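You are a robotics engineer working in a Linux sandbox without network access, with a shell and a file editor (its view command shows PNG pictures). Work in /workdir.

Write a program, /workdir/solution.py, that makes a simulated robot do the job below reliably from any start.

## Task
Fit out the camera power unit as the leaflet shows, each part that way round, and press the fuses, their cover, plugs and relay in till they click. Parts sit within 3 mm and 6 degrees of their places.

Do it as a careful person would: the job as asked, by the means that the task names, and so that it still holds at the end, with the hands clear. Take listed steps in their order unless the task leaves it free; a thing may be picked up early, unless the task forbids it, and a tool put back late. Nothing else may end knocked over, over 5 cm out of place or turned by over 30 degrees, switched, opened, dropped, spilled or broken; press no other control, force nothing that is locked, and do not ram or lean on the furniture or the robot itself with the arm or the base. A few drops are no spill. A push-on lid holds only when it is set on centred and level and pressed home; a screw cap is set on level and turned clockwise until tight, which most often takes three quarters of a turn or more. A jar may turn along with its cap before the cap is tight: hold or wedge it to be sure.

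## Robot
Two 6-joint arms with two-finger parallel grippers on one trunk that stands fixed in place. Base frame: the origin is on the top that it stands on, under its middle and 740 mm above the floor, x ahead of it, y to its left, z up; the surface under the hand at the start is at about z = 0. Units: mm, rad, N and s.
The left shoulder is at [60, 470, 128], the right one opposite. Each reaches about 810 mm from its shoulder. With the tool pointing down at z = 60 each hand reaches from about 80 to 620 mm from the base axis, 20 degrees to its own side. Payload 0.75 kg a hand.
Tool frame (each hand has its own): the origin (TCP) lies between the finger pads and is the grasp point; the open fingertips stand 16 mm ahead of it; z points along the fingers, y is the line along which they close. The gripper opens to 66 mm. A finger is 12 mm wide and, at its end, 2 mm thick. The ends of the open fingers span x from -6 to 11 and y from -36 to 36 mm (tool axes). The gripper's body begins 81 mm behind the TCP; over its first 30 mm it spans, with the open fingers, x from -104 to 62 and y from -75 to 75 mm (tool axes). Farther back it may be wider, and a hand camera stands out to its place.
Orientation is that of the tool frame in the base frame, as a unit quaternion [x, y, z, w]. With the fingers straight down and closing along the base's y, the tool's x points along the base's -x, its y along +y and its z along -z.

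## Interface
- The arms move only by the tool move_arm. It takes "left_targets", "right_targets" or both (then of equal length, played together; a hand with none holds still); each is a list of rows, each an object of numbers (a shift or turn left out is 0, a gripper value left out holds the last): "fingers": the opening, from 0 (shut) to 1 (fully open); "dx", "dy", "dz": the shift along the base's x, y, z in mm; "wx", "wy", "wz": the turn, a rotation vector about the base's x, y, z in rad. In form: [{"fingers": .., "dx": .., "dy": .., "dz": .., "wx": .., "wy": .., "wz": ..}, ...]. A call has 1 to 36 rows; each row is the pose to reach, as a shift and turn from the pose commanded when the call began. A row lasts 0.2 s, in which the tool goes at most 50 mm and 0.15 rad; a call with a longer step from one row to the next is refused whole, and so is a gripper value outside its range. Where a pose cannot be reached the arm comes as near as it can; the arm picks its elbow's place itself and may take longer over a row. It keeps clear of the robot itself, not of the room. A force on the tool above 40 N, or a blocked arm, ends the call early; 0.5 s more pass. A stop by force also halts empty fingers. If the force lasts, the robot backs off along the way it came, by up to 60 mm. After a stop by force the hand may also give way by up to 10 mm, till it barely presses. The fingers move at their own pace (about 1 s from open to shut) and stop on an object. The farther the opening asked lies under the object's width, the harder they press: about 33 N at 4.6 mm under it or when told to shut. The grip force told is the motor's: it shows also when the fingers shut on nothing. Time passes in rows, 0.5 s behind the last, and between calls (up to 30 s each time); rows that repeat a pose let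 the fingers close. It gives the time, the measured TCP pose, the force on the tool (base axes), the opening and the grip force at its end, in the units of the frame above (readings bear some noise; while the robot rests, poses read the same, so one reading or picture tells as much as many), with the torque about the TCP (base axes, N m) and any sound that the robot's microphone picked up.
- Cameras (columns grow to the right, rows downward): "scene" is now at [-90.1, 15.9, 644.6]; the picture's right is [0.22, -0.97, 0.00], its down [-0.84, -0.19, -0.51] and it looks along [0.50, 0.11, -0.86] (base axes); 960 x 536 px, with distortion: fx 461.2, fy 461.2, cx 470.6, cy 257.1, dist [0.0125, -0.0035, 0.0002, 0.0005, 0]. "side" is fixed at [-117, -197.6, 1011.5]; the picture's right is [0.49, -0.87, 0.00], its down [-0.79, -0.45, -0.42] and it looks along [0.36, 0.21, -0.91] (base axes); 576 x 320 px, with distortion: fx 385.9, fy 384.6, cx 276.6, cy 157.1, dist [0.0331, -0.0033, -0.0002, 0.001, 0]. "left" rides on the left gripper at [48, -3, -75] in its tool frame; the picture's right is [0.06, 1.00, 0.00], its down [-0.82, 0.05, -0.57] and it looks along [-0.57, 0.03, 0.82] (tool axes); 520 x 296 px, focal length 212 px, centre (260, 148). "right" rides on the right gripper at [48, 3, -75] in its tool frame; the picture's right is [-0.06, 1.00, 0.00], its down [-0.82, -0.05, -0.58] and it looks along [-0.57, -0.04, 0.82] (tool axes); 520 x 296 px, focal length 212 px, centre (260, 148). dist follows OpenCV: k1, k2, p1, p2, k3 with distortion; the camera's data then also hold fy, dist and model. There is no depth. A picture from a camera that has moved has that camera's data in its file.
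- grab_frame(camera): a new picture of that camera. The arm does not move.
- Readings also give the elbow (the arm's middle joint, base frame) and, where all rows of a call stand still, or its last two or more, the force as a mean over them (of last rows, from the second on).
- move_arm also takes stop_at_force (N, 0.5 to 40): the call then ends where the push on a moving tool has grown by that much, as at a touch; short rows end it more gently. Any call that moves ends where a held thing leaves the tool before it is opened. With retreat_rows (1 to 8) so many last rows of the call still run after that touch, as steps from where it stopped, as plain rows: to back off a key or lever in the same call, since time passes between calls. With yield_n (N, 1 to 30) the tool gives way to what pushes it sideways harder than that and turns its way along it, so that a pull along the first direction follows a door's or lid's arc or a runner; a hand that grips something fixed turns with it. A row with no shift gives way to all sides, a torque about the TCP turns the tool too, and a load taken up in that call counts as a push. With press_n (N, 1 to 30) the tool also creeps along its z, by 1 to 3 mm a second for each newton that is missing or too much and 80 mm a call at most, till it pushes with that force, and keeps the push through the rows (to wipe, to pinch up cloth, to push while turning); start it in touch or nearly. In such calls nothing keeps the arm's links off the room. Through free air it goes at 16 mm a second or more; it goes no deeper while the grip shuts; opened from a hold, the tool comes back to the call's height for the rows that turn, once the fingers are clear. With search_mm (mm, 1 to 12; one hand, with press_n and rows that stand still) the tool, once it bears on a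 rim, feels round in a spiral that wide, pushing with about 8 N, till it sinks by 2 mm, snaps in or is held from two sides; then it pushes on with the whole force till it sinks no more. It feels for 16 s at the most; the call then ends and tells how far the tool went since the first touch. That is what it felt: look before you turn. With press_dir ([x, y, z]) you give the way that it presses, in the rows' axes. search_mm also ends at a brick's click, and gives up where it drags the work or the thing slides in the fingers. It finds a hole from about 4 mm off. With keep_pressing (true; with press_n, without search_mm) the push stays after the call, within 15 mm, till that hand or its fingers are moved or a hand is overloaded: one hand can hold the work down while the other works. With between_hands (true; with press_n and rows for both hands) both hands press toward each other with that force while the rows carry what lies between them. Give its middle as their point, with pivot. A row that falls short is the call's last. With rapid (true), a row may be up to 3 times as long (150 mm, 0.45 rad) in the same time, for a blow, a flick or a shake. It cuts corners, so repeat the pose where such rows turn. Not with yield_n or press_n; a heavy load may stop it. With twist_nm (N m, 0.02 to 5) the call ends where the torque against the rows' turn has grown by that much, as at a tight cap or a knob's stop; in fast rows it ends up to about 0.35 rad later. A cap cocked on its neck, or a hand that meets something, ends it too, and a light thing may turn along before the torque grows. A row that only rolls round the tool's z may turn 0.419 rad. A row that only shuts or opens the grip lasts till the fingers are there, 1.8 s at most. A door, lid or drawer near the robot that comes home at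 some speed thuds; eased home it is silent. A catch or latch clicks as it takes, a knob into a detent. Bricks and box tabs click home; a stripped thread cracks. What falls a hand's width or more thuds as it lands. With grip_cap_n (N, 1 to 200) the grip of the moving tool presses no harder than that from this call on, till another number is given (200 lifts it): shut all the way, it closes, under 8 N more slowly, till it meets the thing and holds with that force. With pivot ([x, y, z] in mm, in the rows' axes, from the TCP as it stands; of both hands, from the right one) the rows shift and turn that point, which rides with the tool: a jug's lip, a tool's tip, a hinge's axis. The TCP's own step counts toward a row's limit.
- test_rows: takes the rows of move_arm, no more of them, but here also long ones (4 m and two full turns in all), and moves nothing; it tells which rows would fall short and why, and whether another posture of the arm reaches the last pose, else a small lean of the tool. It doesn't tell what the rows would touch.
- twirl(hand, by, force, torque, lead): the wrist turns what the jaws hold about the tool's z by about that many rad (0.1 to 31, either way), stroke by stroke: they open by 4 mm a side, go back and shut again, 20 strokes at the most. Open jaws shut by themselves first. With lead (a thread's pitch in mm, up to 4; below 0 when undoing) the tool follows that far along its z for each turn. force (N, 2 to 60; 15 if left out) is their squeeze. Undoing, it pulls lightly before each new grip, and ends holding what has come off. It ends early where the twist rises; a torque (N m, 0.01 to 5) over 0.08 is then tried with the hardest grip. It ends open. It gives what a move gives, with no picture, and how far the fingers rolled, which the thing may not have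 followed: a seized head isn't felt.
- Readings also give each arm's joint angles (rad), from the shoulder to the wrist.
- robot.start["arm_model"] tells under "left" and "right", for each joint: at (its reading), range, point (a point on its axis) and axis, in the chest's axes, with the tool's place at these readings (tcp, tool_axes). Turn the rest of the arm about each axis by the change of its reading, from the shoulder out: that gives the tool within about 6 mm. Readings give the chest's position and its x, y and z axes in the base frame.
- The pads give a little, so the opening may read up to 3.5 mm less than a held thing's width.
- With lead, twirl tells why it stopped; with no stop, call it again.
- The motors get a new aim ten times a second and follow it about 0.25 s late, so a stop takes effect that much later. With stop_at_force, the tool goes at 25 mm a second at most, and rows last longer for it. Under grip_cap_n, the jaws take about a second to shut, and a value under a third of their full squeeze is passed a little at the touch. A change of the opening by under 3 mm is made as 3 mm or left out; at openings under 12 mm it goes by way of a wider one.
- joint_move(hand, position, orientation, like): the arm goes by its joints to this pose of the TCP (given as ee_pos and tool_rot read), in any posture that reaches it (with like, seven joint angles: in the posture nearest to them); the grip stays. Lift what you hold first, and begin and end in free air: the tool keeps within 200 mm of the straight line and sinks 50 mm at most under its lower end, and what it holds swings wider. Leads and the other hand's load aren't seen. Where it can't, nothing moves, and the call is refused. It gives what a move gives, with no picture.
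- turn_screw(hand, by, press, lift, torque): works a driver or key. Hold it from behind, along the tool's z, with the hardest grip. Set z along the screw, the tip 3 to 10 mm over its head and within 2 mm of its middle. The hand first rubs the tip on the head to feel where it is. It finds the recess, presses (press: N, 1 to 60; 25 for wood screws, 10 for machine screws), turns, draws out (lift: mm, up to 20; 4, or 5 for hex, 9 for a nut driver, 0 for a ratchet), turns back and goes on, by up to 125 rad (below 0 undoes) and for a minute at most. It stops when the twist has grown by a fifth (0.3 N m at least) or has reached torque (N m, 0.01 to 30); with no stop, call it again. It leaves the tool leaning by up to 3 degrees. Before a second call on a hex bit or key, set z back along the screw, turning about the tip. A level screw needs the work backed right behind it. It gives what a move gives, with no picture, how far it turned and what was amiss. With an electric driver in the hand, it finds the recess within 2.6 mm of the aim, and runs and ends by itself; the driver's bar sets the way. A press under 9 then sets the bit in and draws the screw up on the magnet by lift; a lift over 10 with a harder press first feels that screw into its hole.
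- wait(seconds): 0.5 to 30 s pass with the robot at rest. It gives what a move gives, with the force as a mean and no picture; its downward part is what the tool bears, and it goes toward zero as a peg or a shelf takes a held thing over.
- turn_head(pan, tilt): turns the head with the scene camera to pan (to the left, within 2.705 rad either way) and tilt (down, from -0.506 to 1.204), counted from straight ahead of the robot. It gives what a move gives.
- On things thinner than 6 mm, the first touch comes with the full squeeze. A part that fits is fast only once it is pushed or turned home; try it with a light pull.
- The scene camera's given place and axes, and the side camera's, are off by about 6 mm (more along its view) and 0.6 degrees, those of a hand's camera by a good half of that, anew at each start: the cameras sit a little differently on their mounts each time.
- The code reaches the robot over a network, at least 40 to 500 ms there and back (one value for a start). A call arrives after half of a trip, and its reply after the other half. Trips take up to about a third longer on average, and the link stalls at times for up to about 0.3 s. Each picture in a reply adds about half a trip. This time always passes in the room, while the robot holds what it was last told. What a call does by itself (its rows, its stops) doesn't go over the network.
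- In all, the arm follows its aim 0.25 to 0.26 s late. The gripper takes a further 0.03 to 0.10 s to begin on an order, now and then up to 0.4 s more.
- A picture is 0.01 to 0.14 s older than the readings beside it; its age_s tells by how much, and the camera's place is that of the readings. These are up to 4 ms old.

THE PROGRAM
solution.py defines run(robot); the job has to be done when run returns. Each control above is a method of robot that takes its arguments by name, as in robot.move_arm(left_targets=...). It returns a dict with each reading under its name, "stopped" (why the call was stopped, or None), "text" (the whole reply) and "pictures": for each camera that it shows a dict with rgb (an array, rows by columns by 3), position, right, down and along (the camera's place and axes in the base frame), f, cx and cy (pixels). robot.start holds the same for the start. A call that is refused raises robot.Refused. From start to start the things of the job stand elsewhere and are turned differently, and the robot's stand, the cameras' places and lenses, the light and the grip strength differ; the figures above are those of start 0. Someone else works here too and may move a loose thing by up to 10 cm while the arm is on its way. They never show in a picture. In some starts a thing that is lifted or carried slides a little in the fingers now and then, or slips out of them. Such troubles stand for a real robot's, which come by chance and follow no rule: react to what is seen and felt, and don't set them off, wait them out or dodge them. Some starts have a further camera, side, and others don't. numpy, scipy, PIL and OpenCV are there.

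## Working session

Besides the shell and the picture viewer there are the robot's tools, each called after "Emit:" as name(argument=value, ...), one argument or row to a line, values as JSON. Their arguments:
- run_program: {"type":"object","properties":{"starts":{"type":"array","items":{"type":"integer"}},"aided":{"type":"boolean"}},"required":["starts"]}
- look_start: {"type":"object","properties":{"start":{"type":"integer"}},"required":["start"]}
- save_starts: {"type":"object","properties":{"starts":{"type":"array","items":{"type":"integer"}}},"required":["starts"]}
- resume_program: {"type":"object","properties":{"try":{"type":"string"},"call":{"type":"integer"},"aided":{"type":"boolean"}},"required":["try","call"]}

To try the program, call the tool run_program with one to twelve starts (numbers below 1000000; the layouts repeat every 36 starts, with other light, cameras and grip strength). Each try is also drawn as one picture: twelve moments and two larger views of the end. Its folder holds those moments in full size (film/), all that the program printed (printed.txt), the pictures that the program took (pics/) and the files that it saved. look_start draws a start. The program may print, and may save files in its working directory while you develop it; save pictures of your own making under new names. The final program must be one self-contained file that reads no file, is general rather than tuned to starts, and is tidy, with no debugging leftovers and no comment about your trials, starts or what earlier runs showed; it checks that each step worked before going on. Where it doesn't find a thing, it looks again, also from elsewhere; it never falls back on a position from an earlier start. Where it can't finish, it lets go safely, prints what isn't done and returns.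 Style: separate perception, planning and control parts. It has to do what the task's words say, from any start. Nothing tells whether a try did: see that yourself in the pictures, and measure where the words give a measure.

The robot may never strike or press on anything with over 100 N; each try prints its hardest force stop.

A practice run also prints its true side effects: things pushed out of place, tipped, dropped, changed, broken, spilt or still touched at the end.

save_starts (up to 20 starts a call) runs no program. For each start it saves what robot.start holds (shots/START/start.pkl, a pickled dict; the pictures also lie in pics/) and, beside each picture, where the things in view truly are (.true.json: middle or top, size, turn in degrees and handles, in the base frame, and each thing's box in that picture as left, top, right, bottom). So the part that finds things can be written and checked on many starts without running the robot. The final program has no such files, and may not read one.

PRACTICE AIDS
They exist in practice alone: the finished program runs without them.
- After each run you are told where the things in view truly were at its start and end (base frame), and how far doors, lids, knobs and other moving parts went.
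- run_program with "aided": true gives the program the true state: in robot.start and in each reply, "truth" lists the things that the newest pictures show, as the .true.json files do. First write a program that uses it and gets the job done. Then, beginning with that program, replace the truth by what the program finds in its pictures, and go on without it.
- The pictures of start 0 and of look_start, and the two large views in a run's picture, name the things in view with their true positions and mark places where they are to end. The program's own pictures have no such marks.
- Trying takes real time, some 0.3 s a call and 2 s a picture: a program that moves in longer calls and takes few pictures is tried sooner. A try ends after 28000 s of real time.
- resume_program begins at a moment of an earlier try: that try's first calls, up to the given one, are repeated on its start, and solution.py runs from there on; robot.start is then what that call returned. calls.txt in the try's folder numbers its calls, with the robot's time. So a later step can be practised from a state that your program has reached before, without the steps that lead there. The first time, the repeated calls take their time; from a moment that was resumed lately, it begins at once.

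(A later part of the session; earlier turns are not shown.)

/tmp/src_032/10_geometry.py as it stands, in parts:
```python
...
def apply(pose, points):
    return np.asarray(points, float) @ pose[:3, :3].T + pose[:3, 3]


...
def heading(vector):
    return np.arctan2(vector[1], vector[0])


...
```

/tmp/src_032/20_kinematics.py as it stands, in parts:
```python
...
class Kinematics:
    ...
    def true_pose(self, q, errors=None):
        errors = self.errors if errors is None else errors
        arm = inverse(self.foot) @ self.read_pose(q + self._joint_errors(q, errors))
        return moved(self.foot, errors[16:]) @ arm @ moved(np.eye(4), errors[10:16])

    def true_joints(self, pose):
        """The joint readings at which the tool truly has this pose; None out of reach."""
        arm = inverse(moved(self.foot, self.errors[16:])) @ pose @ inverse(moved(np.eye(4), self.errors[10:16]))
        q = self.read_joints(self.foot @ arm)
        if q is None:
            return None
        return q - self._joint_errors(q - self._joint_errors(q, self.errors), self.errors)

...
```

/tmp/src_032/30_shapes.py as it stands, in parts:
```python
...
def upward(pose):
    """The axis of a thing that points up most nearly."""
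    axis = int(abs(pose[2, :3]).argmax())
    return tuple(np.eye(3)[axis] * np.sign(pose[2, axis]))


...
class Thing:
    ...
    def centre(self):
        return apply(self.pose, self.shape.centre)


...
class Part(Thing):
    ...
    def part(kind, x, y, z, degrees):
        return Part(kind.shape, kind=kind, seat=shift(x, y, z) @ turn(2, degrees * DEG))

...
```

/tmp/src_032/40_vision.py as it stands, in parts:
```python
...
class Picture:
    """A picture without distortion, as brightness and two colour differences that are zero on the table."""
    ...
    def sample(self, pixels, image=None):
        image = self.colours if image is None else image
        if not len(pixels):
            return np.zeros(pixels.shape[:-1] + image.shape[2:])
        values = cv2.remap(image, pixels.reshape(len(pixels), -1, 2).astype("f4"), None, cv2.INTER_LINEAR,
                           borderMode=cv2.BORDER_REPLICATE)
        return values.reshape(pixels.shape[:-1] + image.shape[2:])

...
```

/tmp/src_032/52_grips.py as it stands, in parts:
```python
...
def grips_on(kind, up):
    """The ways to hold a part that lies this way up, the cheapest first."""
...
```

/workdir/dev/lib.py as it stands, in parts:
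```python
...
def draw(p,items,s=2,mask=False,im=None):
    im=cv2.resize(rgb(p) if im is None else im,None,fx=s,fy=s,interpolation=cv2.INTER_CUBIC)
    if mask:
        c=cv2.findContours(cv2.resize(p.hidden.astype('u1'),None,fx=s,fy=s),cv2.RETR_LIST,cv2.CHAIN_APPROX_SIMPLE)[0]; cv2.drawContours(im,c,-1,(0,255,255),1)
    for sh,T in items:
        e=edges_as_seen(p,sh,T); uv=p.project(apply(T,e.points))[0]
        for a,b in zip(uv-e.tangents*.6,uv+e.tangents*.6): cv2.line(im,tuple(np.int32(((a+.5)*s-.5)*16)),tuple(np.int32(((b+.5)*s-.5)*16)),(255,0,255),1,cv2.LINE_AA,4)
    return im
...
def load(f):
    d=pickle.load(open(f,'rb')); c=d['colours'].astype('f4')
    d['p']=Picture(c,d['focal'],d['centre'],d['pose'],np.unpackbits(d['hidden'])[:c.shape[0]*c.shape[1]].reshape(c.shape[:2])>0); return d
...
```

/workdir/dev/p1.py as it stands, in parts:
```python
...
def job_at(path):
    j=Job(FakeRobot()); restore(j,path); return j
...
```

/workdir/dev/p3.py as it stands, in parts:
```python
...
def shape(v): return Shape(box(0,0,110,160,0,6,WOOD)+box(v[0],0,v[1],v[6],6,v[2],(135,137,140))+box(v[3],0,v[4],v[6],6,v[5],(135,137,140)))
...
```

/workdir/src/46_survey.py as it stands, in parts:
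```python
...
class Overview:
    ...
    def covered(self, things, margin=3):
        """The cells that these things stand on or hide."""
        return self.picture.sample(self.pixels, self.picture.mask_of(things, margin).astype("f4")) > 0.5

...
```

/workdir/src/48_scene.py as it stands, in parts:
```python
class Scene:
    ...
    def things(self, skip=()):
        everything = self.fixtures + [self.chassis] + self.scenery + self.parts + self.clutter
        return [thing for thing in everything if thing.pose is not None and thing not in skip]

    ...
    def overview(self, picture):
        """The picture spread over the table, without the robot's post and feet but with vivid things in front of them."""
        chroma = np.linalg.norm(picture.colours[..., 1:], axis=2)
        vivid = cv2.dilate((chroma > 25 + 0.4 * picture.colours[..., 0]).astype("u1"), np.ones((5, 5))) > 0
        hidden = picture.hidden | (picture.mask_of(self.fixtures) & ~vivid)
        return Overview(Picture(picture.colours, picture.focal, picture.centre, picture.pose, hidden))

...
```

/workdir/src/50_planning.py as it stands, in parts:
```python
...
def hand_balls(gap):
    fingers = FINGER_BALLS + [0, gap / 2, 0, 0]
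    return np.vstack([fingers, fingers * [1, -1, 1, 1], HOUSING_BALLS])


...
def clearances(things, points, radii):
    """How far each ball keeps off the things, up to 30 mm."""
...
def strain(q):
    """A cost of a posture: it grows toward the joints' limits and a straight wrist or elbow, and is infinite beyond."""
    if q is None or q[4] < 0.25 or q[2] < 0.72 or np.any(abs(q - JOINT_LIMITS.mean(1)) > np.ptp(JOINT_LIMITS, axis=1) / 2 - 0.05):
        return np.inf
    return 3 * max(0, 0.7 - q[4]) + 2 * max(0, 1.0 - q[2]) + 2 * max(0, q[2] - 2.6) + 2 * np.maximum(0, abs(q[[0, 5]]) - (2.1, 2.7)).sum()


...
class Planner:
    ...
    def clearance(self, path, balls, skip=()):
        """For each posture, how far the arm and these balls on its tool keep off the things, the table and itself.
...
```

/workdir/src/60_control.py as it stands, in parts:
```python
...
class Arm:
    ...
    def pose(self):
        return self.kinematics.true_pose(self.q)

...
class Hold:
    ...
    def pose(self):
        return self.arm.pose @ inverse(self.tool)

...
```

```bash
cd /workdir; cat dev/kv.py | head -40; cat dev/lib.py; python3 dev/kv.py runs/033_start67 0 2 1 11 14; cat src/20_kinematics.py
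```

```text
"""kv.py run-dir span(0=whole) cols overlay numbers..."""
from lib import *
S=shapes(); run=sys.argv[1]; span=float(sys.argv[2]); ims=[]; lab=[]
for n in sys.argv[5:]:
    for f in sorted(glob.glob(f'{run}/keep/{int(n):03d}_*' if n.isdigit() else f'{run}/keep/*{n}*')):
        d=load(f); it=[(S[k],T) for k,T in d['items'] if T is not None]; ov=it if sys.argv[4]=='1' else []
        if span: ims.append(zoomed(d['p'],apply(it[0][1],it[0][0].centre),span,ov,120))
        else: ims.append(draw(d['p'],ov,1.5 if int(sys.argv[3])<3 else 1)[::-1,::-1].copy())
        lab.append(os.path.basename(f)[:-4])
mont(ims,int(sys.argv[3]),1,False,labels=lab)
import glob,pickle,sys,os,time,json
sys.path.insert(0,'/workdir/dev'); sys.path.insert(0,'/workdir')
from mont import mont
import numpy as np; VERBOSE=[True]; D=np.array([1,1,1,57,57,57])
def trace(*a):
    if VERBOSE[0]: print(*a)
def keep(*a,**k): pass
for _f in sorted(glob.glob('/workdir/src/[1-8]*.py')): exec(compile(open(_f).read(),_f,'exec'))
np.set_printoptions(precision=2,suppress=True,linewidth=200)
def rgb(p): return np.clip(p.colours@np.linalg.inv(OPPONENT).T,0,255).astype('u1')[:,:,::-1]
def draw(p,items,s=2,mask=False,im=None):
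    im=cv2.resize(rgb(p) if im is None else im,None,fx=s,fy=s,interpolation=cv2.INTER_CUBIC)
    if mask:
        c=cv2.findContours(cv2.resize(p.hidden.astype('u1'),None,fx=s,fy=s),cv2.RETR_LIST,cv2.CHAIN_APPROX_SIMPLE)[0]; cv2.drawContours(im,c,-1,(0,255,255),1)
    for sh,T in items:
        e=edges_as_seen(p,sh,T); uv=p.project(apply(T,e.points))[0]
        for a,b in zip(uv-e.tangents*.6,uv+e.tangents*.6): cv2.line(im,tuple(np.int32(((a+.5)*s-.5)*16)),tuple(np.int32(((b+.5)*s-.5)*16)),(255,0,255),1,cv2.LINE_AA,4)
    return im
def trace_text(r): pass
def shapes():
    d={p.kind.name:p.shape for p in parts_in_order()}; d.update(chassis=CHASSIS,stand=STAND); return d
def load(f):
    d=pickle.load(open(f,'rb')); c=d['colours'].astype('f4')
    d['p']=Picture(c,d['focal'],d['centre'],d['pose'],np.unpackbits(d['hidden'])[:c.shape[0]*c.shape[1]].reshape(c.shape[:2])>0); return d
def zoomed(p,point,span,items=(),half=150,gain=1.0):
    px,depth=p.project(point); z=2*half/(span*p.focal/depth)
    v=Picture(p.colours,p.focal,p.centre,p.pose).crop(px,half,z); v.colours=v.colours*gain; a=rgb(v).copy()
    for sh,T in items:
        e=edges_as_seen(p,sh,T)
        for u in v.project(apply(T,e.points))[0]: cv2.circle(a,tuple(np.int32(np.clip(u,-99,999)*16)),14,(255,0,255),-1,cv2.LINE_AA,4)
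    return a[::-1,::-1].copy()
def rectify(p,T,xr,yr,h,s=6,axes=(0,1,2),step=10):
    X,Y=np.meshgrid(np.arange(xr[0],xr[1],1/s),np.arange(yr[1],yr[0],-1/s)); P=np.zeros(X.shape+(3,)); P[...,axes[0]]=X; P[...,axes[1]]=Y; P[...,axes[2]]=h
    a=rgb(Picture(p.sample(p.project(apply(T,P))[0]),1,0,None)).copy()
    if step:
        for x in range(int(np.ceil(xr[0]/step))*step,int(xr[1]),step): cv2.line(a,(int((x-xr[0])*s),0),(int((x-xr[0])*s),8),(255,0,255),1); cv2.putText(a,str(x),(int((x-xr[0])*s)-8,a.shape[0]-3),0,.35,(255,0,255))
        for y in range(int(np.ceil(yr[0]/step))*step,int(yr[1]),step): cv2.line(a,(0,int((yr[1]-y)*s)),(8,int((yr[1]-y)*s)),(255,0,255),1); cv2.putText(a,str(y),(10,int((yr[1]-y)*s)+4),0,.35,(255,0,255))
    return a

JOINT_LIMITS = np.array([[-3.05, 3.05], [-1.8, 1.22], [0.035, 3.1], [-3.05, 3.05], [-1.83, 2.19], [-3.05, 3.05]])
UPPER_ARM, FOREARM, HAND = np.array([59.55, 0.0, 300.0]), 300.0, 199.74
FLANGE = turn(1, np.pi / 2)
STIFFNESS = np.array([147.0, 240.0, 290.0, 72.0, 105.0, 9.0])
FULL_GAP, WIDEST, EASY_REACH = 66.0, 58.0, 560.0


class Kinematics:
    """One arm: where its motors say the tool is, and where the tool truly is once the errors are known.

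    The errors are six joint offsets, the give of four joints under gravity, a step of the
    tool on the wrist and a step of the arm's foot.
    """

    ERROR_SIZES = np.r_[0.03, 0.03, 0.03, 0.06, 0.05, 0.06, 0.001, 0.002, 0.008, 0.008,
                        0.6, 0.6, 0.8, 0.006, 0.006, 0.006, 1.0, 1.0, 1.0, 0.002, 0.002, 0.002]
    USUAL_ERRORS = np.r_[np.zeros(6), 0.0, -0.002, -0.007, -0.005, np.zeros(12)]

    def __init__(self, side):
        self.sign = -1 if side == "left" else 1
        self.foot = shift(60.0, -470.0 * self.sign, 127.9)
        along, right = unit(np.array([-0.575, -0.0342 * self.sign, 0.8175])), np.array([-0.06 * self.sign, 0.998, 0.0])
        right = unit(right - along * (right @ along))
        self.read_mount = make_pose((48.0, 2.8 * self.sign, -74.9 + 0.6 * (self.sign > 0)),
                                    np.c_[right, np.cross(along, right), along])
        self.mount = self.read_mount
        self.errors = self.USUAL_ERRORS

    def note_camera(self, tool, place):
        """Takes in how far the camera's given place stands out along its view."""
        out = apply(inverse(tool @ self.read_mount), place)[2]
        self.mount = self.read_mount = self.read_mount @ shift(z=out * (abs(out) > 1))

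    def frames(self, q):
        """The poses of the six joints and of the tool."""
        steps = (turn(2, self.sign * q[0]), turn(1, q[1]), shift(*UPPER_ARM) @ turn(1, q[2] - np.pi / 2),
                 shift(FOREARM) @ turn(0, self.sign * q[3]), turn(1, q[4]), turn(0, self.sign * q[5]),
                 shift(HAND) @ FLANGE)
        frames = [self.foot @ steps[0]]
        for step in steps[1:]:
            frames.append(frames[-1] @ step)
        return frames

    def read_pose(self, q):
        return self.frames(q)[-1]

    def jacobian(self, q):
        frames = np.array(self.frames(q))
        axes = frames[range(6), :3, (2, 1, 1, 0, 1, 0)] * np.array([self.sign, 1, 1, self.sign, 1, self.sign])[:, None]
        return np.c_[np.cross(axes, frames[6, :3, 3] - frames[:6, :3, 3]), axes].T

    def push_slopes(self, q, point):
        """How far a point of the tool moves with each joint; turned over, the joints' torques for a force there."""
        slopes = self.jacobian(q)
        return slopes[:3] + np.cross(slopes[3:].T, self.read_pose(q)[:3, :3] @ point).T

    def read_joints(self, pose):
        """The joint angles, elbow up and wrist bent down, at which this pose is read; None out of reach."""
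        wrist = pose[:3, 3] - HAND * pose[:3, 2] - self.foot[:3, 3]
        reach, upper, crook = np.linalg.norm(wrist), np.linalg.norm(UPPER_ARM), np.arctan2(UPPER_ARM[0], UPPER_ARM[2])
        if not 20 < reach < upper + FOREARM:
            return None
        shoulder = np.arccos(wrist[2] / reach) - crook
        shoulder -= np.arccos((upper ** 2 + reach ** 2 - FOREARM ** 2) / (2 * upper * reach))
        elbow = np.pi + crook - np.arccos((upper ** 2 + FOREARM ** 2 - reach ** 2) / (2 * upper * FOREARM))
        hand = (turn(2, heading(wrist)) @ turn(1, shoulder + elbow - np.pi / 2)).T @ pose @ FLANGE.T
        return np.array([self.sign * heading(wrist), shoulder, elbow, self.sign * np.arctan2(hand[1, 0], -hand[2, 0]),
                         np.arccos(np.clip(hand[0, 0], -1, 1)), self.sign * np.arctan2(hand[0, 1], hand[0, 2])])

    @staticmethod
    def weight_torques(q):
        """About what gravity puts on each joint, in N m."""
        slope = q[1] + q[2] - np.pi / 2
        to_elbow, to_wrist = 0.3 * np.sin(q[1]) + 0.06 * np.cos(q[1]), 0.3 * np.cos(slope)
        hand = 0.79 * (np.cos(slope) * np.cos(q[4]) - np.sin(slope) * np.cos(q[3]) * np.sin(q[4]))
        roll = -0.79 * np.cos(slope) * np.sin(q[3]) * np.sin(q[4])
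        pitch = 0.79 * (np.cos(slope) * np.cos(q[3]) * np.cos(q[4]) - np.sin(slope) * np.sin(q[4]))
        return np.array([0.0, 23.3 * to_elbow + 13.7 * to_wrist + hand, 13.7 * to_wrist + hand, roll, pitch, 0.0])

    def _joint_errors(self, q, errors):
        return errors[:6] + np.r_[0, errors[6:10], 0] * self.weight_torques(q)

    def true_pose(self, q, errors=None):
        errors = self.errors if errors is None else errors
        arm = inverse(self.foot) @ self.read_pose(q + self._joint_errors(q, errors))
        return moved(self.foot, errors[16:]) @ arm @ moved(np.eye(4), errors[10:16])

    def true_joints(self, pose):
        """The joint readings at which the tool truly has this pose; None out of reach."""
        arm = inverse(moved(self.foot, self.errors[16:])) @ pose @ inverse(moved(np.eye(4), self.errors[10:16]))
        q = self.read_joints(self.foot @ arm)
        if q is None:
            return None
        return q - self._joint_errors(q - self._joint_errors(q, self.errors), self.errors)

    def move_foot(self, change):
        self.errors = np.r_[self.errors[:16], step_between(self.foot, change @ moved(self.foot, self.errors[16:]))]
```

View /workdir/view/a.png

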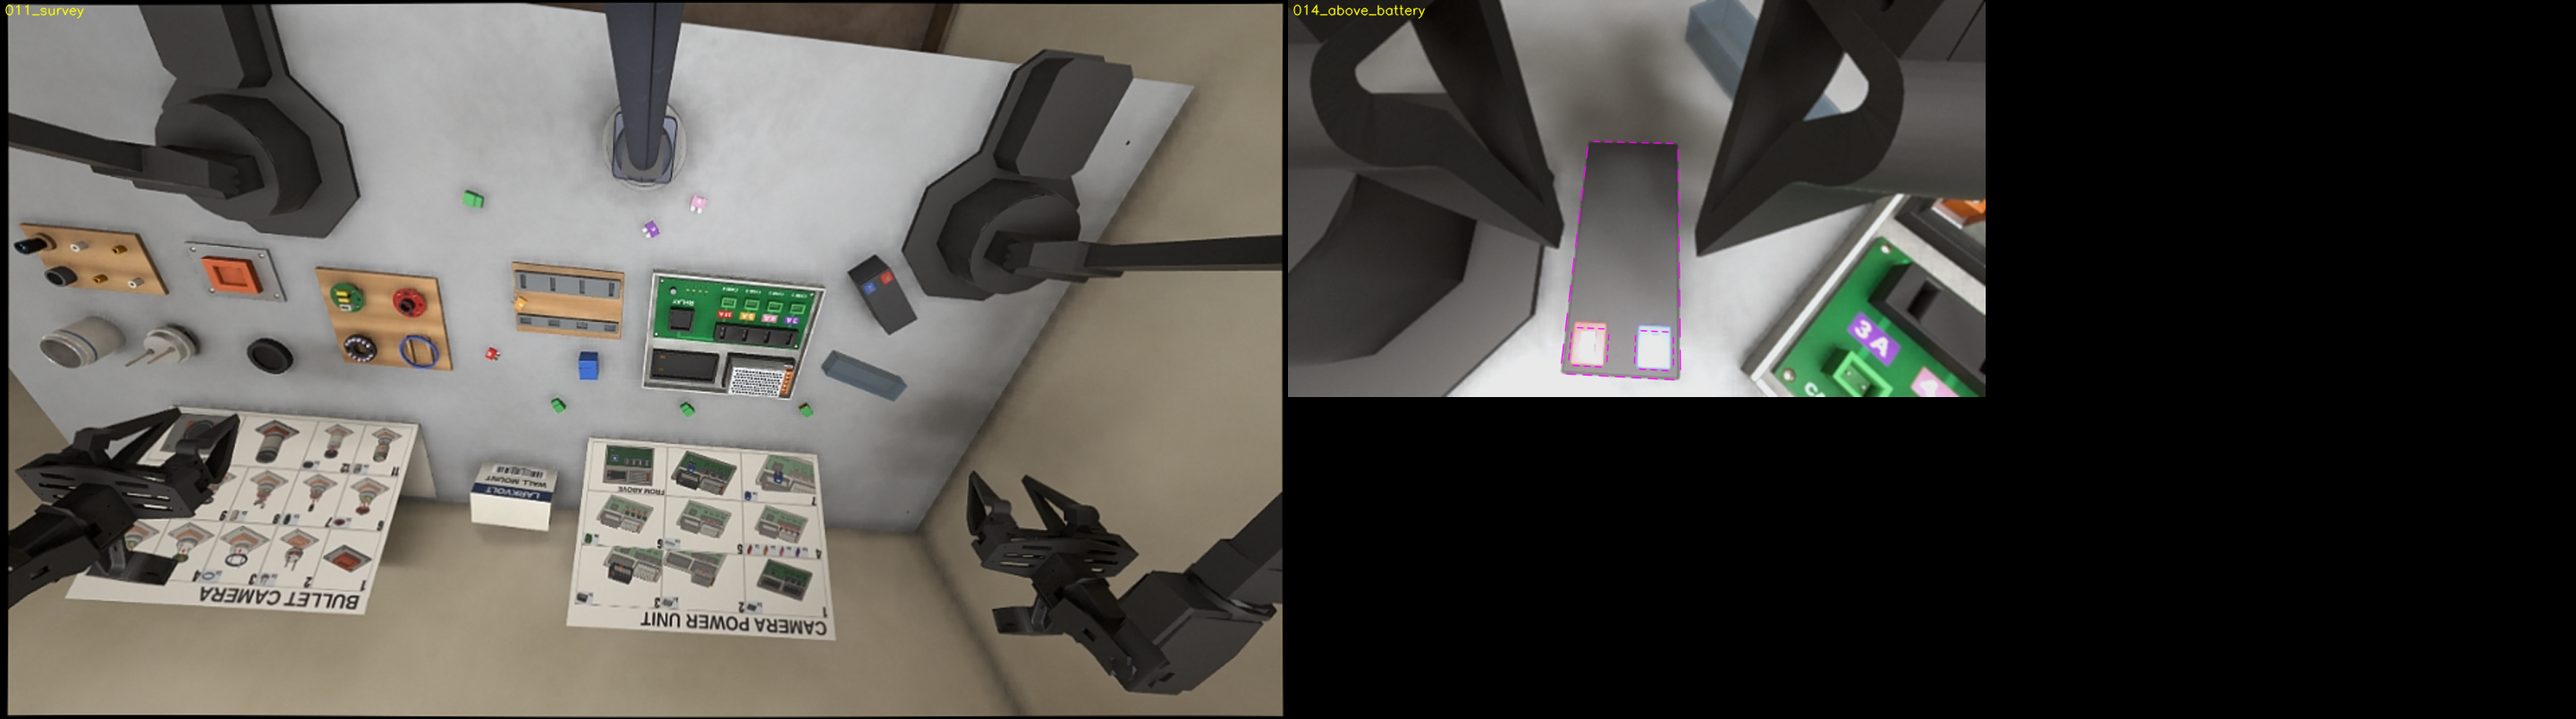

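```bash
cd /workdir; cat > dev/x3.py <<'E'
from p1 import *
j=job_at('runs/033_start33/keep/state_46.pkl'); part=j.scene.parts[0]
part.pose=load('runs/033_start33/keep/012_look_supply.pkl')['items'][0][1]
pl=j.cell.planners['left']; k=pl.kinematics
print(part.centre, heading(part.pose[:3,0])*57.3, part.shape.size)
ths=j.scene.things([part])
for t in ths: print(t.shape.size.round(), t.centre.round(), t.doubt, len(t.shape.low))
for g in grips_on(part.kind,upward(part.pose)):
    T=part.pose@g.pose; q=k.true_joints(T)
    if q is None: continue
    out=[]
    if strain(q)<np.inf:
        balls=hand_balls(g.width+5); hand=apply(k.true_pose(q),balls[:,:3])
        cl=[clearances([t],hand,balls[:,3]).min() for t in ths]
        out=[(i,round(c,1)) for i,c in enumerate(cl) if c<5]+[round(pl.clearance([q],balls,[part])[0],1)]
    print(round(g.depth,1),round(g.cost,1),g.up,T[:3,2].round(2),q.round(2),round(strain(q),1),out)
d=load('runs/033_start33/keep/011_survey.pkl')
cv2.imwrite('view/a.png',draw(d['p'],[(t.shape,t.pose) for t in j.scene.clutter if len(t.shape.low)<60],1.5))
E
OMP_NUM_THREADS=1 python3 dev/x3.py
```

```text
[317.72 606.1   17.89] -70.38860114082102 [98.8 51.4 33.5]
[147.  94. 340.] [-26.   0. 170.] 3.0 6
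[222. 205.  85.] [ 51. 470.  42.] 3.0 4
[222. 205.  85.] [  51. -470.   42.] 3.0 4
[200. 250.  23.] [265. 200.  11.] 0.0 53
[110. 160.  15.] [232. -45.   7.] 2.0 3
[169. 159.  32.] [ 291. -318.   16.] 2.0 2
[ 60. 420. 298.] [578. 198. 119.] 6.0 11
[1500.  100.  900.] [300. 734. 450.] 8.0 1
[97. 43. 52.] [226. 404.  26.] 2.0 5
[ 5. 19. 19.] [135. 352.   3.] 2.0 6
[ 5. 19. 19.] [134. -41.   3.] 2.0 6
[ 5. 19. 19.] [ 93. -67.   3.] 2.0 6
[ 5. 19. 19.] [421. -66.   3.] 2.0 6
[133.  34.  28.] [408. 452.  14.] 2.0 1
[12. 16. 23.] [356. -58.   6.] 2.0 8
[12. 16. 23.] [443.  75.   6.] 2.0 8
[12. 16. 23.] [ 187. -209.    6.] 2.0 8
[12. 16. 23.] [405. 163.   6.] 2.0 8
[28. 28. 36.] [-12. -89.  14.] 2.0 3
[385. 620. 270.] [ 682. -331.  135.] 4.0 62
[943. 280. 270.] [400. 659. 135.] 4.0 28
[ 98. 160.  55.] [ 230. -521.   28.] 4.0 8
[ 88. 120.  55.] [ 377. -521.   28.] 4.0 6
[78. 40. 55.] [ 102. -621.   28.] 4.0 2
[106.  20.  55.] [ 236. -631.   28.] 4.0 1
[70. 40. 55.] [ 360. -621.   28.] 4.0 2
18.0 0.0 (np.float64(0.0), np.float64(0.0), np.float64(1.0)) [-0. -0. -1.] [-0.45  0.01  2.26 -0.03  0.87 -1.69] 0.0 [(7, np.float64(4.4)), (20, np.float64(-15.9)), np.float64(-15.9)]
18.0 0.0 (np.float64(0.0), np.float64(0.0), np.float64(1.0)) [-0. -0. -1.] [-0.48  0.02  2.25 -0.03  0.87  1.42] 0.0 [(7, np.float64(-42.7)), (20, np.float64(-16.6)), np.float64(-42.7)]
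18.0 0.6 (np.float64(0.0), np.float64(0.0), np.float64(1.0)) [ 0.08 -0.25 -0.97] [-0.63  0.06  2.23  0.27  0.96 -2.05] 0.0 [(7, np.float64(-19.7)), (20, np.float64(-15.8)), np.float64(-19.7)]
18.0 0.6 (np.float64(0.0), np.float64(0.0), np.float64(1.0)) [-0.09  0.24 -0.97] [-0.27  0.02  2.28 -0.37  0.88 -1.29] 0.0 [(20, np.float64(-15.4)), np.float64(-15.4)]
18.0 0.6 (np.float64(0.0), np.float64(0.0), np.float64(1.0)) [-0.09  0.24 -0.97] [-0.29  0.02  2.27 -0.37  0.89  1.83] 0.0 [(7, np.float64(-15.1)), (20, np.float64(-16.2)), np.float64(-16.2)]
18.0 0.6 (np.float64(0.0), np.float64(0.0), np.float64(1.0)) [ 0.08 -0.25 -0.97] [-0.65  0.07  2.22  0.27  0.97  1.07] 0.0 [(7, np.float64(-61.9)), (20, np.float64(-17.2)), np.float64(-61.9)]
18.0 1.2 (np.float64(0.0), np.float64(0.0), np.float64(1.0)) [ 0.16 -0.47 -0.87] [-0.78  0.15  2.18  0.49  1.12 -2.32] 0.0 [(7, np.float64(-62.6)), (20, np.float64(-17.3)), np.float64(-62.6)]
18.0 1.2 (np.float64(0.0), np.float64(0.0), np.float64(1.0)) [-0.17  0.47 -0.87] [-0.1   0.1   2.28 -0.66  0.99 -0.94] 0.0 [(20, np.float64(-15.4)), np.float64(-15.4)]
18.0 1.2 (np.float64(0.0), np.float64(0.0), np.float64(1.0)) [-0.17  0.47 -0.87] [-0.13  0.09  2.27 -0.65  1.    2.18] 0.0 [(20, np.float64(-16.2)), np.float64(-16.2)]
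18.0 1.2 (np.float64(0.0), np.float64(0.0), np.float64(1.0)) [ 0.16 -0.47 -0.87] [-0.79  0.17  2.17  0.48  1.12  0.81] 0.0 [(7, np.float64(-68.1)), (20, np.float64(-17.9)), np.float64(-68.1)]
18.0 1.6 (np.float64(0.0), np.float64(0.0), np.float64(1.0)) [-0.22  0.6  -0.77] [-0.01  0.17  2.27 -0.79  1.09 -0.76] 0.0 [(13, np.float64(1.9)), (20, np.float64(-15.0)), np.float64(-15.0)]
18.0 1.6 (np.float64(0.0), np.float64(0.0), np.float64(1.0)) [ 0.21 -0.61 -0.77] [-0.87  0.26  2.13  0.58  1.24  0.68] 0.0 [(7, np.float64(-94.6)), (20, np.float64(-18.8)), np.float64(-94.6)]
11.7 2.0 (np.float64(0.0), np.float64(0.0), np.float64(1.0)) [-0. -0. -1.] [-0.45 -0.    2.25 -0.03  0.89 -1.69] 0.0 [(7, np.float64(4.4)), (20, np.float64(-15.9)), np.float64(-15.9)]
11.7 2.0 (np.float64(0.0), np.float64(0.0), np.float64(1.0)) [-0. -0. -1.] [-0.48  0.01  2.25 -0.03  0.9   1.42] 0.0 [(7, np.float64(-42.7)), (20, np.float64(-16.6)), np.float64(-42.7)]
11.7 2.6 (np.float64(0.0), np.float64(0.0), np.float64(1.0)) [ 0.08 -0.25 -0.97] [-0.63  0.04  2.22  0.27  0.98 -2.05] 0.0 [(7, np.float64(-20.5)), (20, np.float64(-16.5)), np.float64(-20.5)]
11.7 2.6 (np.float64(0.0), np.float64(0.0), np.float64(1.0)) [-0.09  0.24 -0.97] [-0.27  0.01  2.27 -0.37  0.91 -1.29] 0.0 [(20, np.float64(-15.9)), np.float64(-15.9)]
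11.7 2.6 (np.float64(0.0), np.float64(0.0), np.float64(1.0)) [-0.09  0.24 -0.97] [-0.29  0.01  2.26 -0.36  0.91  1.82] 0.0 [(7, np.float64(-14.3)), (20, np.float64(-16.4)), np.float64(-16.4)]
11.7 2.6 (np.float64(0.0), np.float64(0.0), np.float64(1.0)) [ 0.08 -0.25 -0.97] [-0.65  0.06  2.21  0.26  0.99  1.07] 0.0 [(7, np.float64(-61.6)), (20, np.float64(-16.5)), np.float64(-61.6)]
11.7 3.2 (np.float64(0.0), np.float64(0.0), np.float64(1.0)) [ 0.16 -0.47 -0.87] [-0.78  0.14  2.17  0.48  1.14 -2.31] 0.0 [(7, np.float64(-64.3)), (20, np.float64(-17.8)), np.float64(-64.3)]
11.7 3.2 (np.float64(0.0), np.float64(0.0), np.float64(1.0)) [-0.17  0.47 -0.87] [-0.1   0.08  2.27 -0.64  1.01 -0.95] 0.0 [(20, np.float64(-14.9)), np.float64(-14.9)]
11.7 3.2 (np.float64(0.0), np.float64(0.0), np.float64(1.0)) [-0.17  0.47 -0.87] [-0.12  0.07  2.27 -0.64  1.02  2.16] 0.0 [(20, np.float64(-15.3)), np.float64(-15.3)]
11.7 3.2 (np.float64(0.0), np.float64(0.0), np.float64(1.0)) [ 0.16 -0.47 -0.87] [-0.8   0.16  2.16  0.47  1.14  0.82] 0.0 [(7, np.float64(-69.9)), (20, np.float64(-17.6)), np.float64(-69.9)]
11.7 3.6 (np.float64(0.0), np.float64(0.0), np.float64(1.0)) [-0.22  0.6  -0.77] [-0.    0.16  2.26 -0.78  1.11 -0.77] 0.0 [(20, np.float64(-15.9)), np.float64(-15.9)]
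11.7 3.6 (np.float64(0.0), np.float64(0.0), np.float64(1.0)) [ 0.21 -0.61 -0.77] [-0.87  0.25  2.12  0.58  1.26  0.69] 0.0 [(7, np.float64(-94.9)), (20, np.float64(-17.9)), np.float64(-94.9)]
```

```bash
cd /workdir; cat >> dev/x3.py <<'E'
t=j.scene.clutter[1]
for lo,hi in zip(t.shape.low,t.shape.high): print(lo.round(),hi.round())
ov=j.scene.overview(d['p'])
known=j.scene.things(j.scene.clutter)
other=ov.seen&~ov.bare&~ov.covered(known,5)
a=rgb(Picture(ov.picture.sample(ov.pixels),1,0,None)).copy()
b=a.copy(); b[other]=b[other]*0.5+np.array([0,0,127]); b[~ov.seen]=0
cv2.imwrite('view/a.png',np.hstack([a[::-1,::-1],b[::-1,::-1]]))
E
OMP_NUM_THREADS=1 python3 dev/x3.py | tail -28; grep -n "def mask_of" -A16 src/40_vision.py
```

```text
[691. 519.   0.] [733. 539.  90.]
[752. 519.  90.] [872. 539. 270.]
[689. 539.   0.] [759. 559.  90.]
[750. 539.  90.] [870. 559. 270.]
[689. 559.   0.] [759. 579.  90.]
[750. 559.  90.] [870. 579. 270.]
[689. 579.   0.] [759. 599.  90.]
[750. 579.  90.] [870. 599. 270.]
[ 57. 599.   0.] [759. 619.  90.]
[118. 599.  90.] [238. 619. 270.]
[ 55. 619.   0.] [759. 639.  90.]
[116. 619.  90.] [236. 639. 270.]
[ 53. 639.   0.] [759. 659.  90.]
[114. 639.  90.] [234. 659. 270.]
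[-71. 659.   0.] [759. 679.  90.]
[-10. 659.  90.] [110. 679. 270.]
[-71. 679.   0.] [759. 699.  90.]
[-10. 679.  90.] [110. 699. 270.]
[-71. 699.   0.] [759. 719.  90.]
[-10. 699.  90.] [110. 719. 270.]
[-71. 719.   0.] [759. 739.  90.]
[-10. 719.  90.] [110. 739. 270.]
[-65. 739.   0.] [759. 759.  90.]
[ -4. 739.  90.] [116. 759. 270.]
[-41. 759.   0.] [759. 779.  90.]
[ 20. 759.  90.] [140. 779. 270.]
[-17. 779.   0.] [759. 799.  90.]
[ 44. 779.  90.] [164. 799. 270.]
70:    def mask_of(self, things, margin=3):
71-        """The pixels that the things fill; a thing of few boxes goes by each box, any other by its bounds."""
72-        mask = np.zeros(self.hidden.shape, "u1")
73-        for thing in things:
74-            shape = thing.shape
75-            for bounds in np.stack([shape.low, shape.high], 1) if len(shape.low) < 7 else [shape.bounds]:
76-                pixels, depth = self.project(apply(thing.pose, corners_of(bounds)))
77-                if depth.min() > 5:
78-                    cv2.fillConvexPoly(mask, cv2.convexHull(np.round(pixels).astype("i4")), 1)
79-        return cv2.dilate(mask, np.ones((2 * margin + 1,) * 2)) > 0
80-
81-    def without(self, things):
82-        """The same picture with these things hidden."""
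83-        return Picture(self.colours, self.focal, self.centre, self.pose, self.hidden | self.mask_of(things))
84-
85-    def render(self, shape, pose, pixels):
86-        """The depths and colours that a thing on the table would give these pixels."""
```

View /workdir/view/a.png

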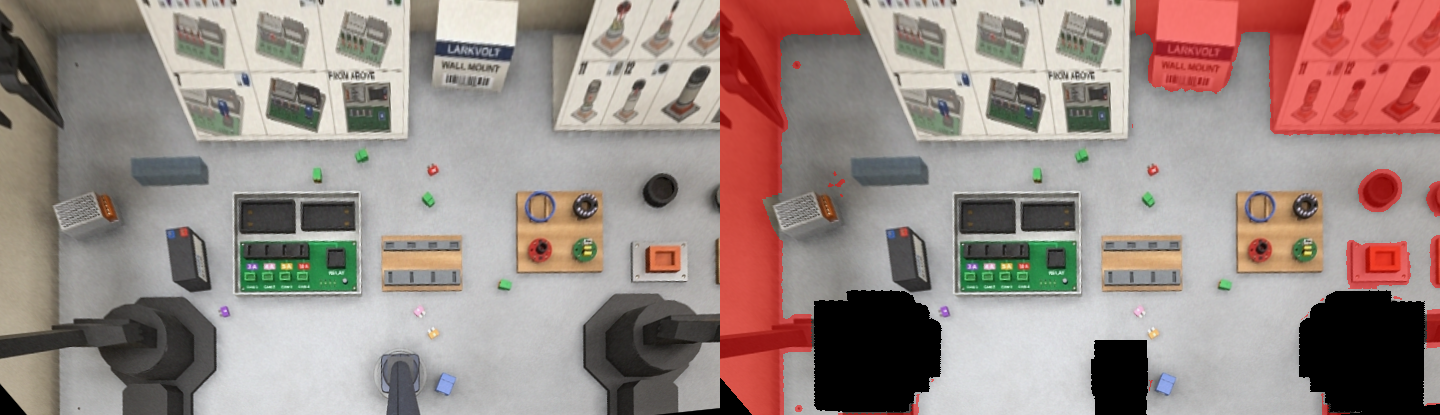

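```bash
cd /workdir; cat src/42_hand.py src/44_parts.py; ls runs/033_start30/keep | grep -n 'held' | head -20
```

```text
FINGER_OUTLINE = np.array([[-18.0, 4.6, -30.0], [-1.4, -0.05, 15.0], [8.6, 0.2, 15.8], [15.3, 17.6, -20.0]])
FINGER_BULK = (np.array([[-27.0, 7.0, -55.0], [18.0, 24.0, -36.0], [22.0, 5.0, -36.0], [20.0, 30.0, -55.0]]),
               np.array([[x, y, z] for x, z in ((23.0, -38.0), (30.0, -52.0), (-27.0, -55.0), (10.0, -70.0)) for y in (7, 36)]))


def both_fingers(points, gap):
    return [(points + [0, gap / 2, 0]) * [1, side, 1] for side in (-1, 1)]


def finger_edges(picture, gap, pose):
    points, tangents, sides = [], [], []
    for side, outline in zip((-1, 1), both_fingers(FINGER_OUTLINE, gap)):
        for start, end, shares in zip(outline, outline[1:], (np.linspace(0.1, 0.93, 14), np.linspace(0.25, 0.75, 6),
                                                              np.linspace(0.06, 0.9, 14))):
            points += [start + (end - start) * share for share in shares]
            tangents += [unit(end - start)] * len(shares)
            sides += [side] * len(shares)
    points = np.array(points)
    tangents = picture.project(apply(pose, points + tangents))[0] - picture.project(apply(pose, points))[0]
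    normals = unit(tangents[:, ::-1] * [1, -1]) * np.array(sides)[:, None]
    return Edges(points, normals, tangents, np.tile([90.0, 0, 0], (len(points), 1)))


def find_mount(pictures, gap, read_mount):
    """Where the camera sits on the tool, from the open fingers, which stand still while all else blurs away."""
    still = Picture(np.mean([picture.colours for picture in pictures], axis=0), pictures[0].focal, pictures[0].centre, read_mount)
    steps = np.mgrid[-14:15, -10:11, -12:13:3].reshape(3, -1).T @ read_mount[:3, :3].T
    edges = finger_edges(still, gap, np.eye(4))
    pixels = still.project(edges.points + steps[:, None])[0]
    rise = still.sample(pixels + 3 * edges.normals)[..., 0] - still.sample(pixels - 3 * edges.normals)[..., 0]
    start = shift(*steps[np.tanh(rise / 25).sum(1).argmax()])
    fit = fit_edges([still], gap, start, belief(6, 0.006), (8, 5, 3, 3), expect=finger_edges)
    return inverse(fit.pose) @ read_mount if fit.share > 0.6 else read_mount


def finger_mask(picture, mount, gap):
    mask = np.zeros(picture.hidden.shape, "u1")
    own = Picture(picture.colours, picture.focal, picture.centre, mount)
    for piece in (np.r_[FINGER_OUTLINE, FINGER_BULK[0]], FINGER_BULK[1]):
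        for points in both_fingers(piece, gap):
            cv2.fillConvexPoly(mask, cv2.convexHull(np.round(own.project(points)[0]).astype("i4")), 1)
    return cv2.dilate(mask, np.ones((5, 5))) > 0


def solve_errors(kinematics, sightings, chassis):
    """The arm's errors and the chassis' pose that explain (joints, chassis from the camera, its spread) best."""
    def misses(unknown):
        errors, place = kinematics.USUAL_ERRORS + unknown[3:] * kinematics.ERROR_SIZES, place_of(unknown)
        return np.array([weigh @ step_between(place, kinematics.true_pose(q, errors) @ kinematics.mount @ seen)
                         for q, seen, weigh in sightings])

    def place_of(unknown):
        return moved(chassis, np.r_[unknown[:2] * 12, 0, 0, 0, unknown[2] * 0.03])

    def robust(unknown):
        each = misses(unknown)
        sizes = np.sum(each ** 2, axis=1, keepdims=True) + 1e-9
        return np.r_[(each * np.sqrt(20 * np.log1p(sizes / 20) / sizes)).ravel(), unknown]

    start = np.r_[np.zeros(3), (kinematics.errors - kinematics.USUAL_ERRORS) / kinematics.ERROR_SIZES]
    start = least_squares(lambda unknown: np.r_[misses(unknown).ravel(), unknown], start, method="lm", max_nfev=80).x
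    best = least_squares(robust, start, method="lm", max_nfev=160).x
    return kinematics.USUAL_ERRORS + best[3:] * kinematics.ERROR_SIZES, place_of(best), np.linalg.norm(misses(best), axis=1)


def sighting(picture, fit):
    """The chassis from the camera, and the weights of a miss: the fit's own spread and that of the arm."""
    lever = np.eye(6)
    lever[:3, 3:] = -skew(fit.pose[:3, 3] - picture.pose[:3, 3])
    spread = 3 * np.linalg.inv(fit.information + belief(30, 0.2)) + lever @ np.linalg.inv(belief(0.3, 0.0015)) @ lever.T
    return inverse(picture.pose) @ fit.pose, np.linalg.cholesky(np.linalg.inv(spread)).T


def calibrate(kinematics, shots, gap, chassis, covering):
    """Finds the camera's mount and the arm's errors from (joints, picture) pairs; gives the chassis' pose or None."""
    kinematics.mount = find_mount([picture for _, picture in shots], gap, kinematics.read_mount)
    kept = []
    for reach, rolls in ((42, np.linspace(-0.12, 0.12, 9)), (9, (0.0,)), (0, (0.0,))):
        sightings = []
        for q, picture in shots:
            picture.pose = kinematics.true_pose(q) @ kinematics.mount
            picture.hidden = finger_mask(picture, kinematics.mount, gap) | picture.mask_of(covering, 3 + reach // 6)
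            start = slide_edges(picture, CHASSIS, chassis, reach, rolls)
            fit = fit_edges([picture], CHASSIS, start, belief(15, 0.08), (9, 6, 4, 3, 2, 2) if reach > 9 else (4, 3, 2, 2))
            if fit.share > 0.6 and fit.count > 80:
                sightings.append((q, *sighting(picture, fit)))
        if not sightings:
            return None
        kinematics.errors, chassis, misses = solve_errors(kinematics, sightings, chassis)
        kept = misses[misses < 6]
        trace("calibration", reach, misses.round(1))  #dev
        if len(kept) == len(shots):
            break
    return chassis if len(kept) >= max(3, 0.65 * len(shots)) else None



def resting_poses(kind, degrees, every_way):
    """Poses over the origin in which a part may rest, so many degrees apart: every way up, or in the likeliest way."""
    ends = [(end, 360 // kind.ways_round) for end in (np.eye(4), DOWN)]
    sides = [(turn(1, np.pi / 2) @ turn(2, way * np.pi / 2), 360) for way in range(4 // kind.ways_round)]
    ways = sides + ends if every_way else sides[:1] if kind.small else ends[:1]
    return [resting(kind.shape, turn(2, yaw * DEG) @ way) for way, span in ways for yaw in range(0, span, degrees)]


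def crossing(pictures, points):
    """Where the cameras' lines of sight to these points come closest to each other."""
    normal, wanted = np.eye(3) * 1e-3, np.mean(points, axis=0) * 1e-3
    for picture, point in zip(pictures, points):
        ray = unit(point - picture.pose[:3, 3])
        normal, wanted = normal + np.eye(3) - np.outer(ray, ray), wanted + point - ray * (ray @ point)
    return np.linalg.solve(normal, wanted)


def likeness(picture, shape, pose):
    """How well the fine detail round a thing agrees with its drawing, from -1 to 1."""
    pixel, depth = picture.project(apply(pose, shape.centre))
    span = np.linalg.norm(shape.size) * picture.focal / max(depth, 50)
    zoom = min(2.0, 110 / span)
    view = picture.crop(pixel, int(0.6 * span * zoom) + 6, zoom)
    size = len(view.hidden)
    depth, drawing = view.render(shape, pose, np.indices((size, size))[::-1].reshape(2, -1).T)
    mask = (cv2.dilate(np.isfinite(depth).reshape(size, size).astype("u1"), np.ones((7, 7))) > 0)
    mask &= cv2.dilate(view.hidden.astype("u1"), np.ones((5, 5))) == 0
    drawing = cv2.GaussianBlur(drawing.reshape(size, size, 3).astype("f4"), (0, 0), 0.6 * max(1, zoom))
    seen, drawn = (np.tanh((image - cv2.GaussianBlur(image, (0, 0), 3.5))[mask] / 14).ravel() for image in (view.colours, drawing))
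    return float(seen @ drawn / (np.linalg.norm(seen) * np.linalg.norm(drawn) + 1e-6))


def recognise(pictures, part):
    """Finds a part that rests on the table near where it is thought to be, in pictures from several sides.

    Gives its pose or None, and whether that clearly beats any pose that would be fitted another way round.
    """
    kind, shape = part.kind, part.shape
    place = shift(*part.centre[:2], max(0.0, lowest_point(shape, part.pose)))
    guesses = [place @ guess for guess in resting_poses(kind, 15 if kind.small else 8, kind.small and not kind.thin)]
    matches = list(zip(*(match_looks(picture, shape, guesses, 16) for picture in pictures)))
    starts = []
    for match in sorted(matches, key=lambda match: -sum(score for score, _ in match)):
        centres = [apply(pose, shape.centre) for _, pose in match]
        pose = shift(*(crossing(pictures, centres) - centres[0])) @ match[0][1]
        if all(np.linalg.norm(step_between(other, pose)[3:]) > 0.5 for other in starts):
            starts.append(pose)
        if len(starts) == 4:
            break

    prior = belief(5, [0.12, 0.12, 0.2] if kind.small else [0.01, 0.01, 0.1])

    def judge(start):
        fit = fit_edges(pictures, shape, start, prior, (5, 4, 3, 2, 2) if kind.small else (10, 8, 6, 4, 3, 2, 2))
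        sunk = max(0.0, -3 - lowest_point(shape, fit.pose))
        return np.mean([clearness(picture, shape, fit.pose) for picture in pictures]) - 0.08 * sunk, fit

    def best():
        return max(options, key=lambda option: option[0])

    options = [judge(start) for start in starts]
    for _ in range(0 if kind.small else 3):
        fit = best()[1]
        options += [judge(moved(fit.pose, sign * np.array(step))) for sign in (-1, 1)
                    for step in ((4, 0, 0, 0, 0, 0), (0, 4, 0, 0, 0, 0), (0, 0, 0, 0, 0, 0.2))]
        if np.linalg.norm(apply(best()[1].pose - fit.pose, shape.corners), axis=1).max() < 1.5:
            break
    pose = best()[1].pose
    options.append(judge(pose @ half_turn(shape, int(abs(pose[2, :3]).argmax()))))
    score, fit = best()
    alike = [fit.pose @ turn(2, 2 * np.pi * way / kind.ways_round) for way in range(kind.ways_round)]
    rivals = [other for other, rival in options if min(np.linalg.norm(step_between(pose, rival.pose)[3:]) for pose in alike) > 0.5]
    lead, fit = score - max(rivals, default=0.0), fit_edges(pictures, kind.fine, fit.pose, prior, (2, 2))
    tint = np.mean([colour_match(picture, kind, fit.pose) for picture in pictures])
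    trace("located", kind.name, "score", score, "lead", lead, "tint", tint, fit.share, fit.count, apply(fit.pose, shape.centre), fit.pose[2, :3], "was", part.centre)  #dev
    if score < (0.8 if kind.small else 0.6) or fit.share < 0.45 or tint < 0.03:
        return None, False
    return fit.pose, lead > (0.07 if score > 1.0 else 0.2)


def fit_closely(picture, shape, pose, shifts, turns, axes=np.eye(3)):
    """A fit of a part in front of other things, near a pose whose body is known to these deviations."""
    prior = held_at(belief(shifts, turns, axes), pose[:3, :3] @ (shape.low[0] + shape.high[0]) / 2)
    fit = fit_edges([picture], shape, pose, prior, (5, 4, 3, 2), edges_in_clutter)
    return fit_edges([picture], shape, fit.pose, prior, (2, 2), edges_as_seen, pose)


def evidence(picture, shape, pose):
    """How clearly the picture has the thing's edges at this pose, from -1 to 1."""
    each = edge_evidence(picture, shape, pose)
    return float(each.sum() / (len(each) + 5))


def clearness(picture, shape, pose):
    return evidence(picture, shape, pose) + likeness(picture, shape, pose)


def marks_show(picture, shape, pose):
    """Whether the thing's vivid marks, such as its terminals, are where this pose has them."""
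    chromas = tones(shape.colours)[:, 1:]
    vivid = np.linalg.norm(chromas, axis=1) > 0.5
    points = apply(pose, shape.low[vivid, None] + (shape.high - shape.low)[vivid, None] * INSIDE)
    seen = np.sum(tones(picture.sample(picture.project(points)[0]))[..., 1:] * unit(chromas[vivid, None]), axis=2)
    return np.sum((seen - 0.18) * picture.shows(points)) >= 0


def fit_rocked(picture, shape, seat, upright):
    """The pose of a fuse that stands loose in its slot: the upright one, unless a leaning one shows more clearly."""
    starts = [shift(z=4.6) @ seat @ turn(0, roll * DEG) @ turn(1, pitch * DEG)
              for roll in (-14, 0, 14) for pitch in ((-14, 0, 14) if roll else (-26, -14, 14, 26))]
    poses = [upright] + [fit_closely(picture, shape, start, [1, 1, 1], 0.06).pose for start in starts]
    return max(poses, key=lambda pose: clearness(picture, shape, pose) - 0.08 * (pose is not upright))


def fit_held(picture, tool, shape, held, doubt, slides):
    """How clearly a held part shows, and where: it lies flat on the pads, and may have made any of these slides."""
    def attempt(slide, doubt, swing):
        start = shift(*slide) @ tool @ inverse(held)
        pose = fit_closely(picture, shape, start, [doubt, 0.4, doubt], [0.01, swing, 0.01], tool[:3, :3]).pose
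        drift = np.linalg.norm(apply(pose, shape.centre) - apply(start, shape.centre))
        return evidence(picture, shape, pose) - 0.1 * max(0.0, drift - 1.5), pose

    still = attempt(np.zeros(3), doubt, 0.02)
    if still[0] >= 0.4:
        return still
    slid = max((attempt(slide, 1.0, 0.05) for slide in slides), key=lambda fit: fit[0])
    return slid if slid[0] > still[0] + 0.18 else still
6:006_held_supply.pkl
7:007_held_supply.pkl
8:008_held_supply.pkl
9:009_held_supply.pkl
15:015_held_battery.pkl
16:016_held_battery.pkl
17:017_held_battery.pkl
18:018_held_battery.pkl
21:021_held_battery.pkl
22:022_held_battery.pkl
23:023_held_battery.pkl
30:030_held_battery.pkl
31:031_held_battery.pkl
32:032_held_battery.pkl
33:033_held_battery.pkl
39:039_held_purple_fuse.pkl
40:040_held_purple_fuse.pkl
44:044_held_purple_fuse.pkl
45:045_held_purple_fuse.pkl
46:046_held_purple_fuse.pkl
```

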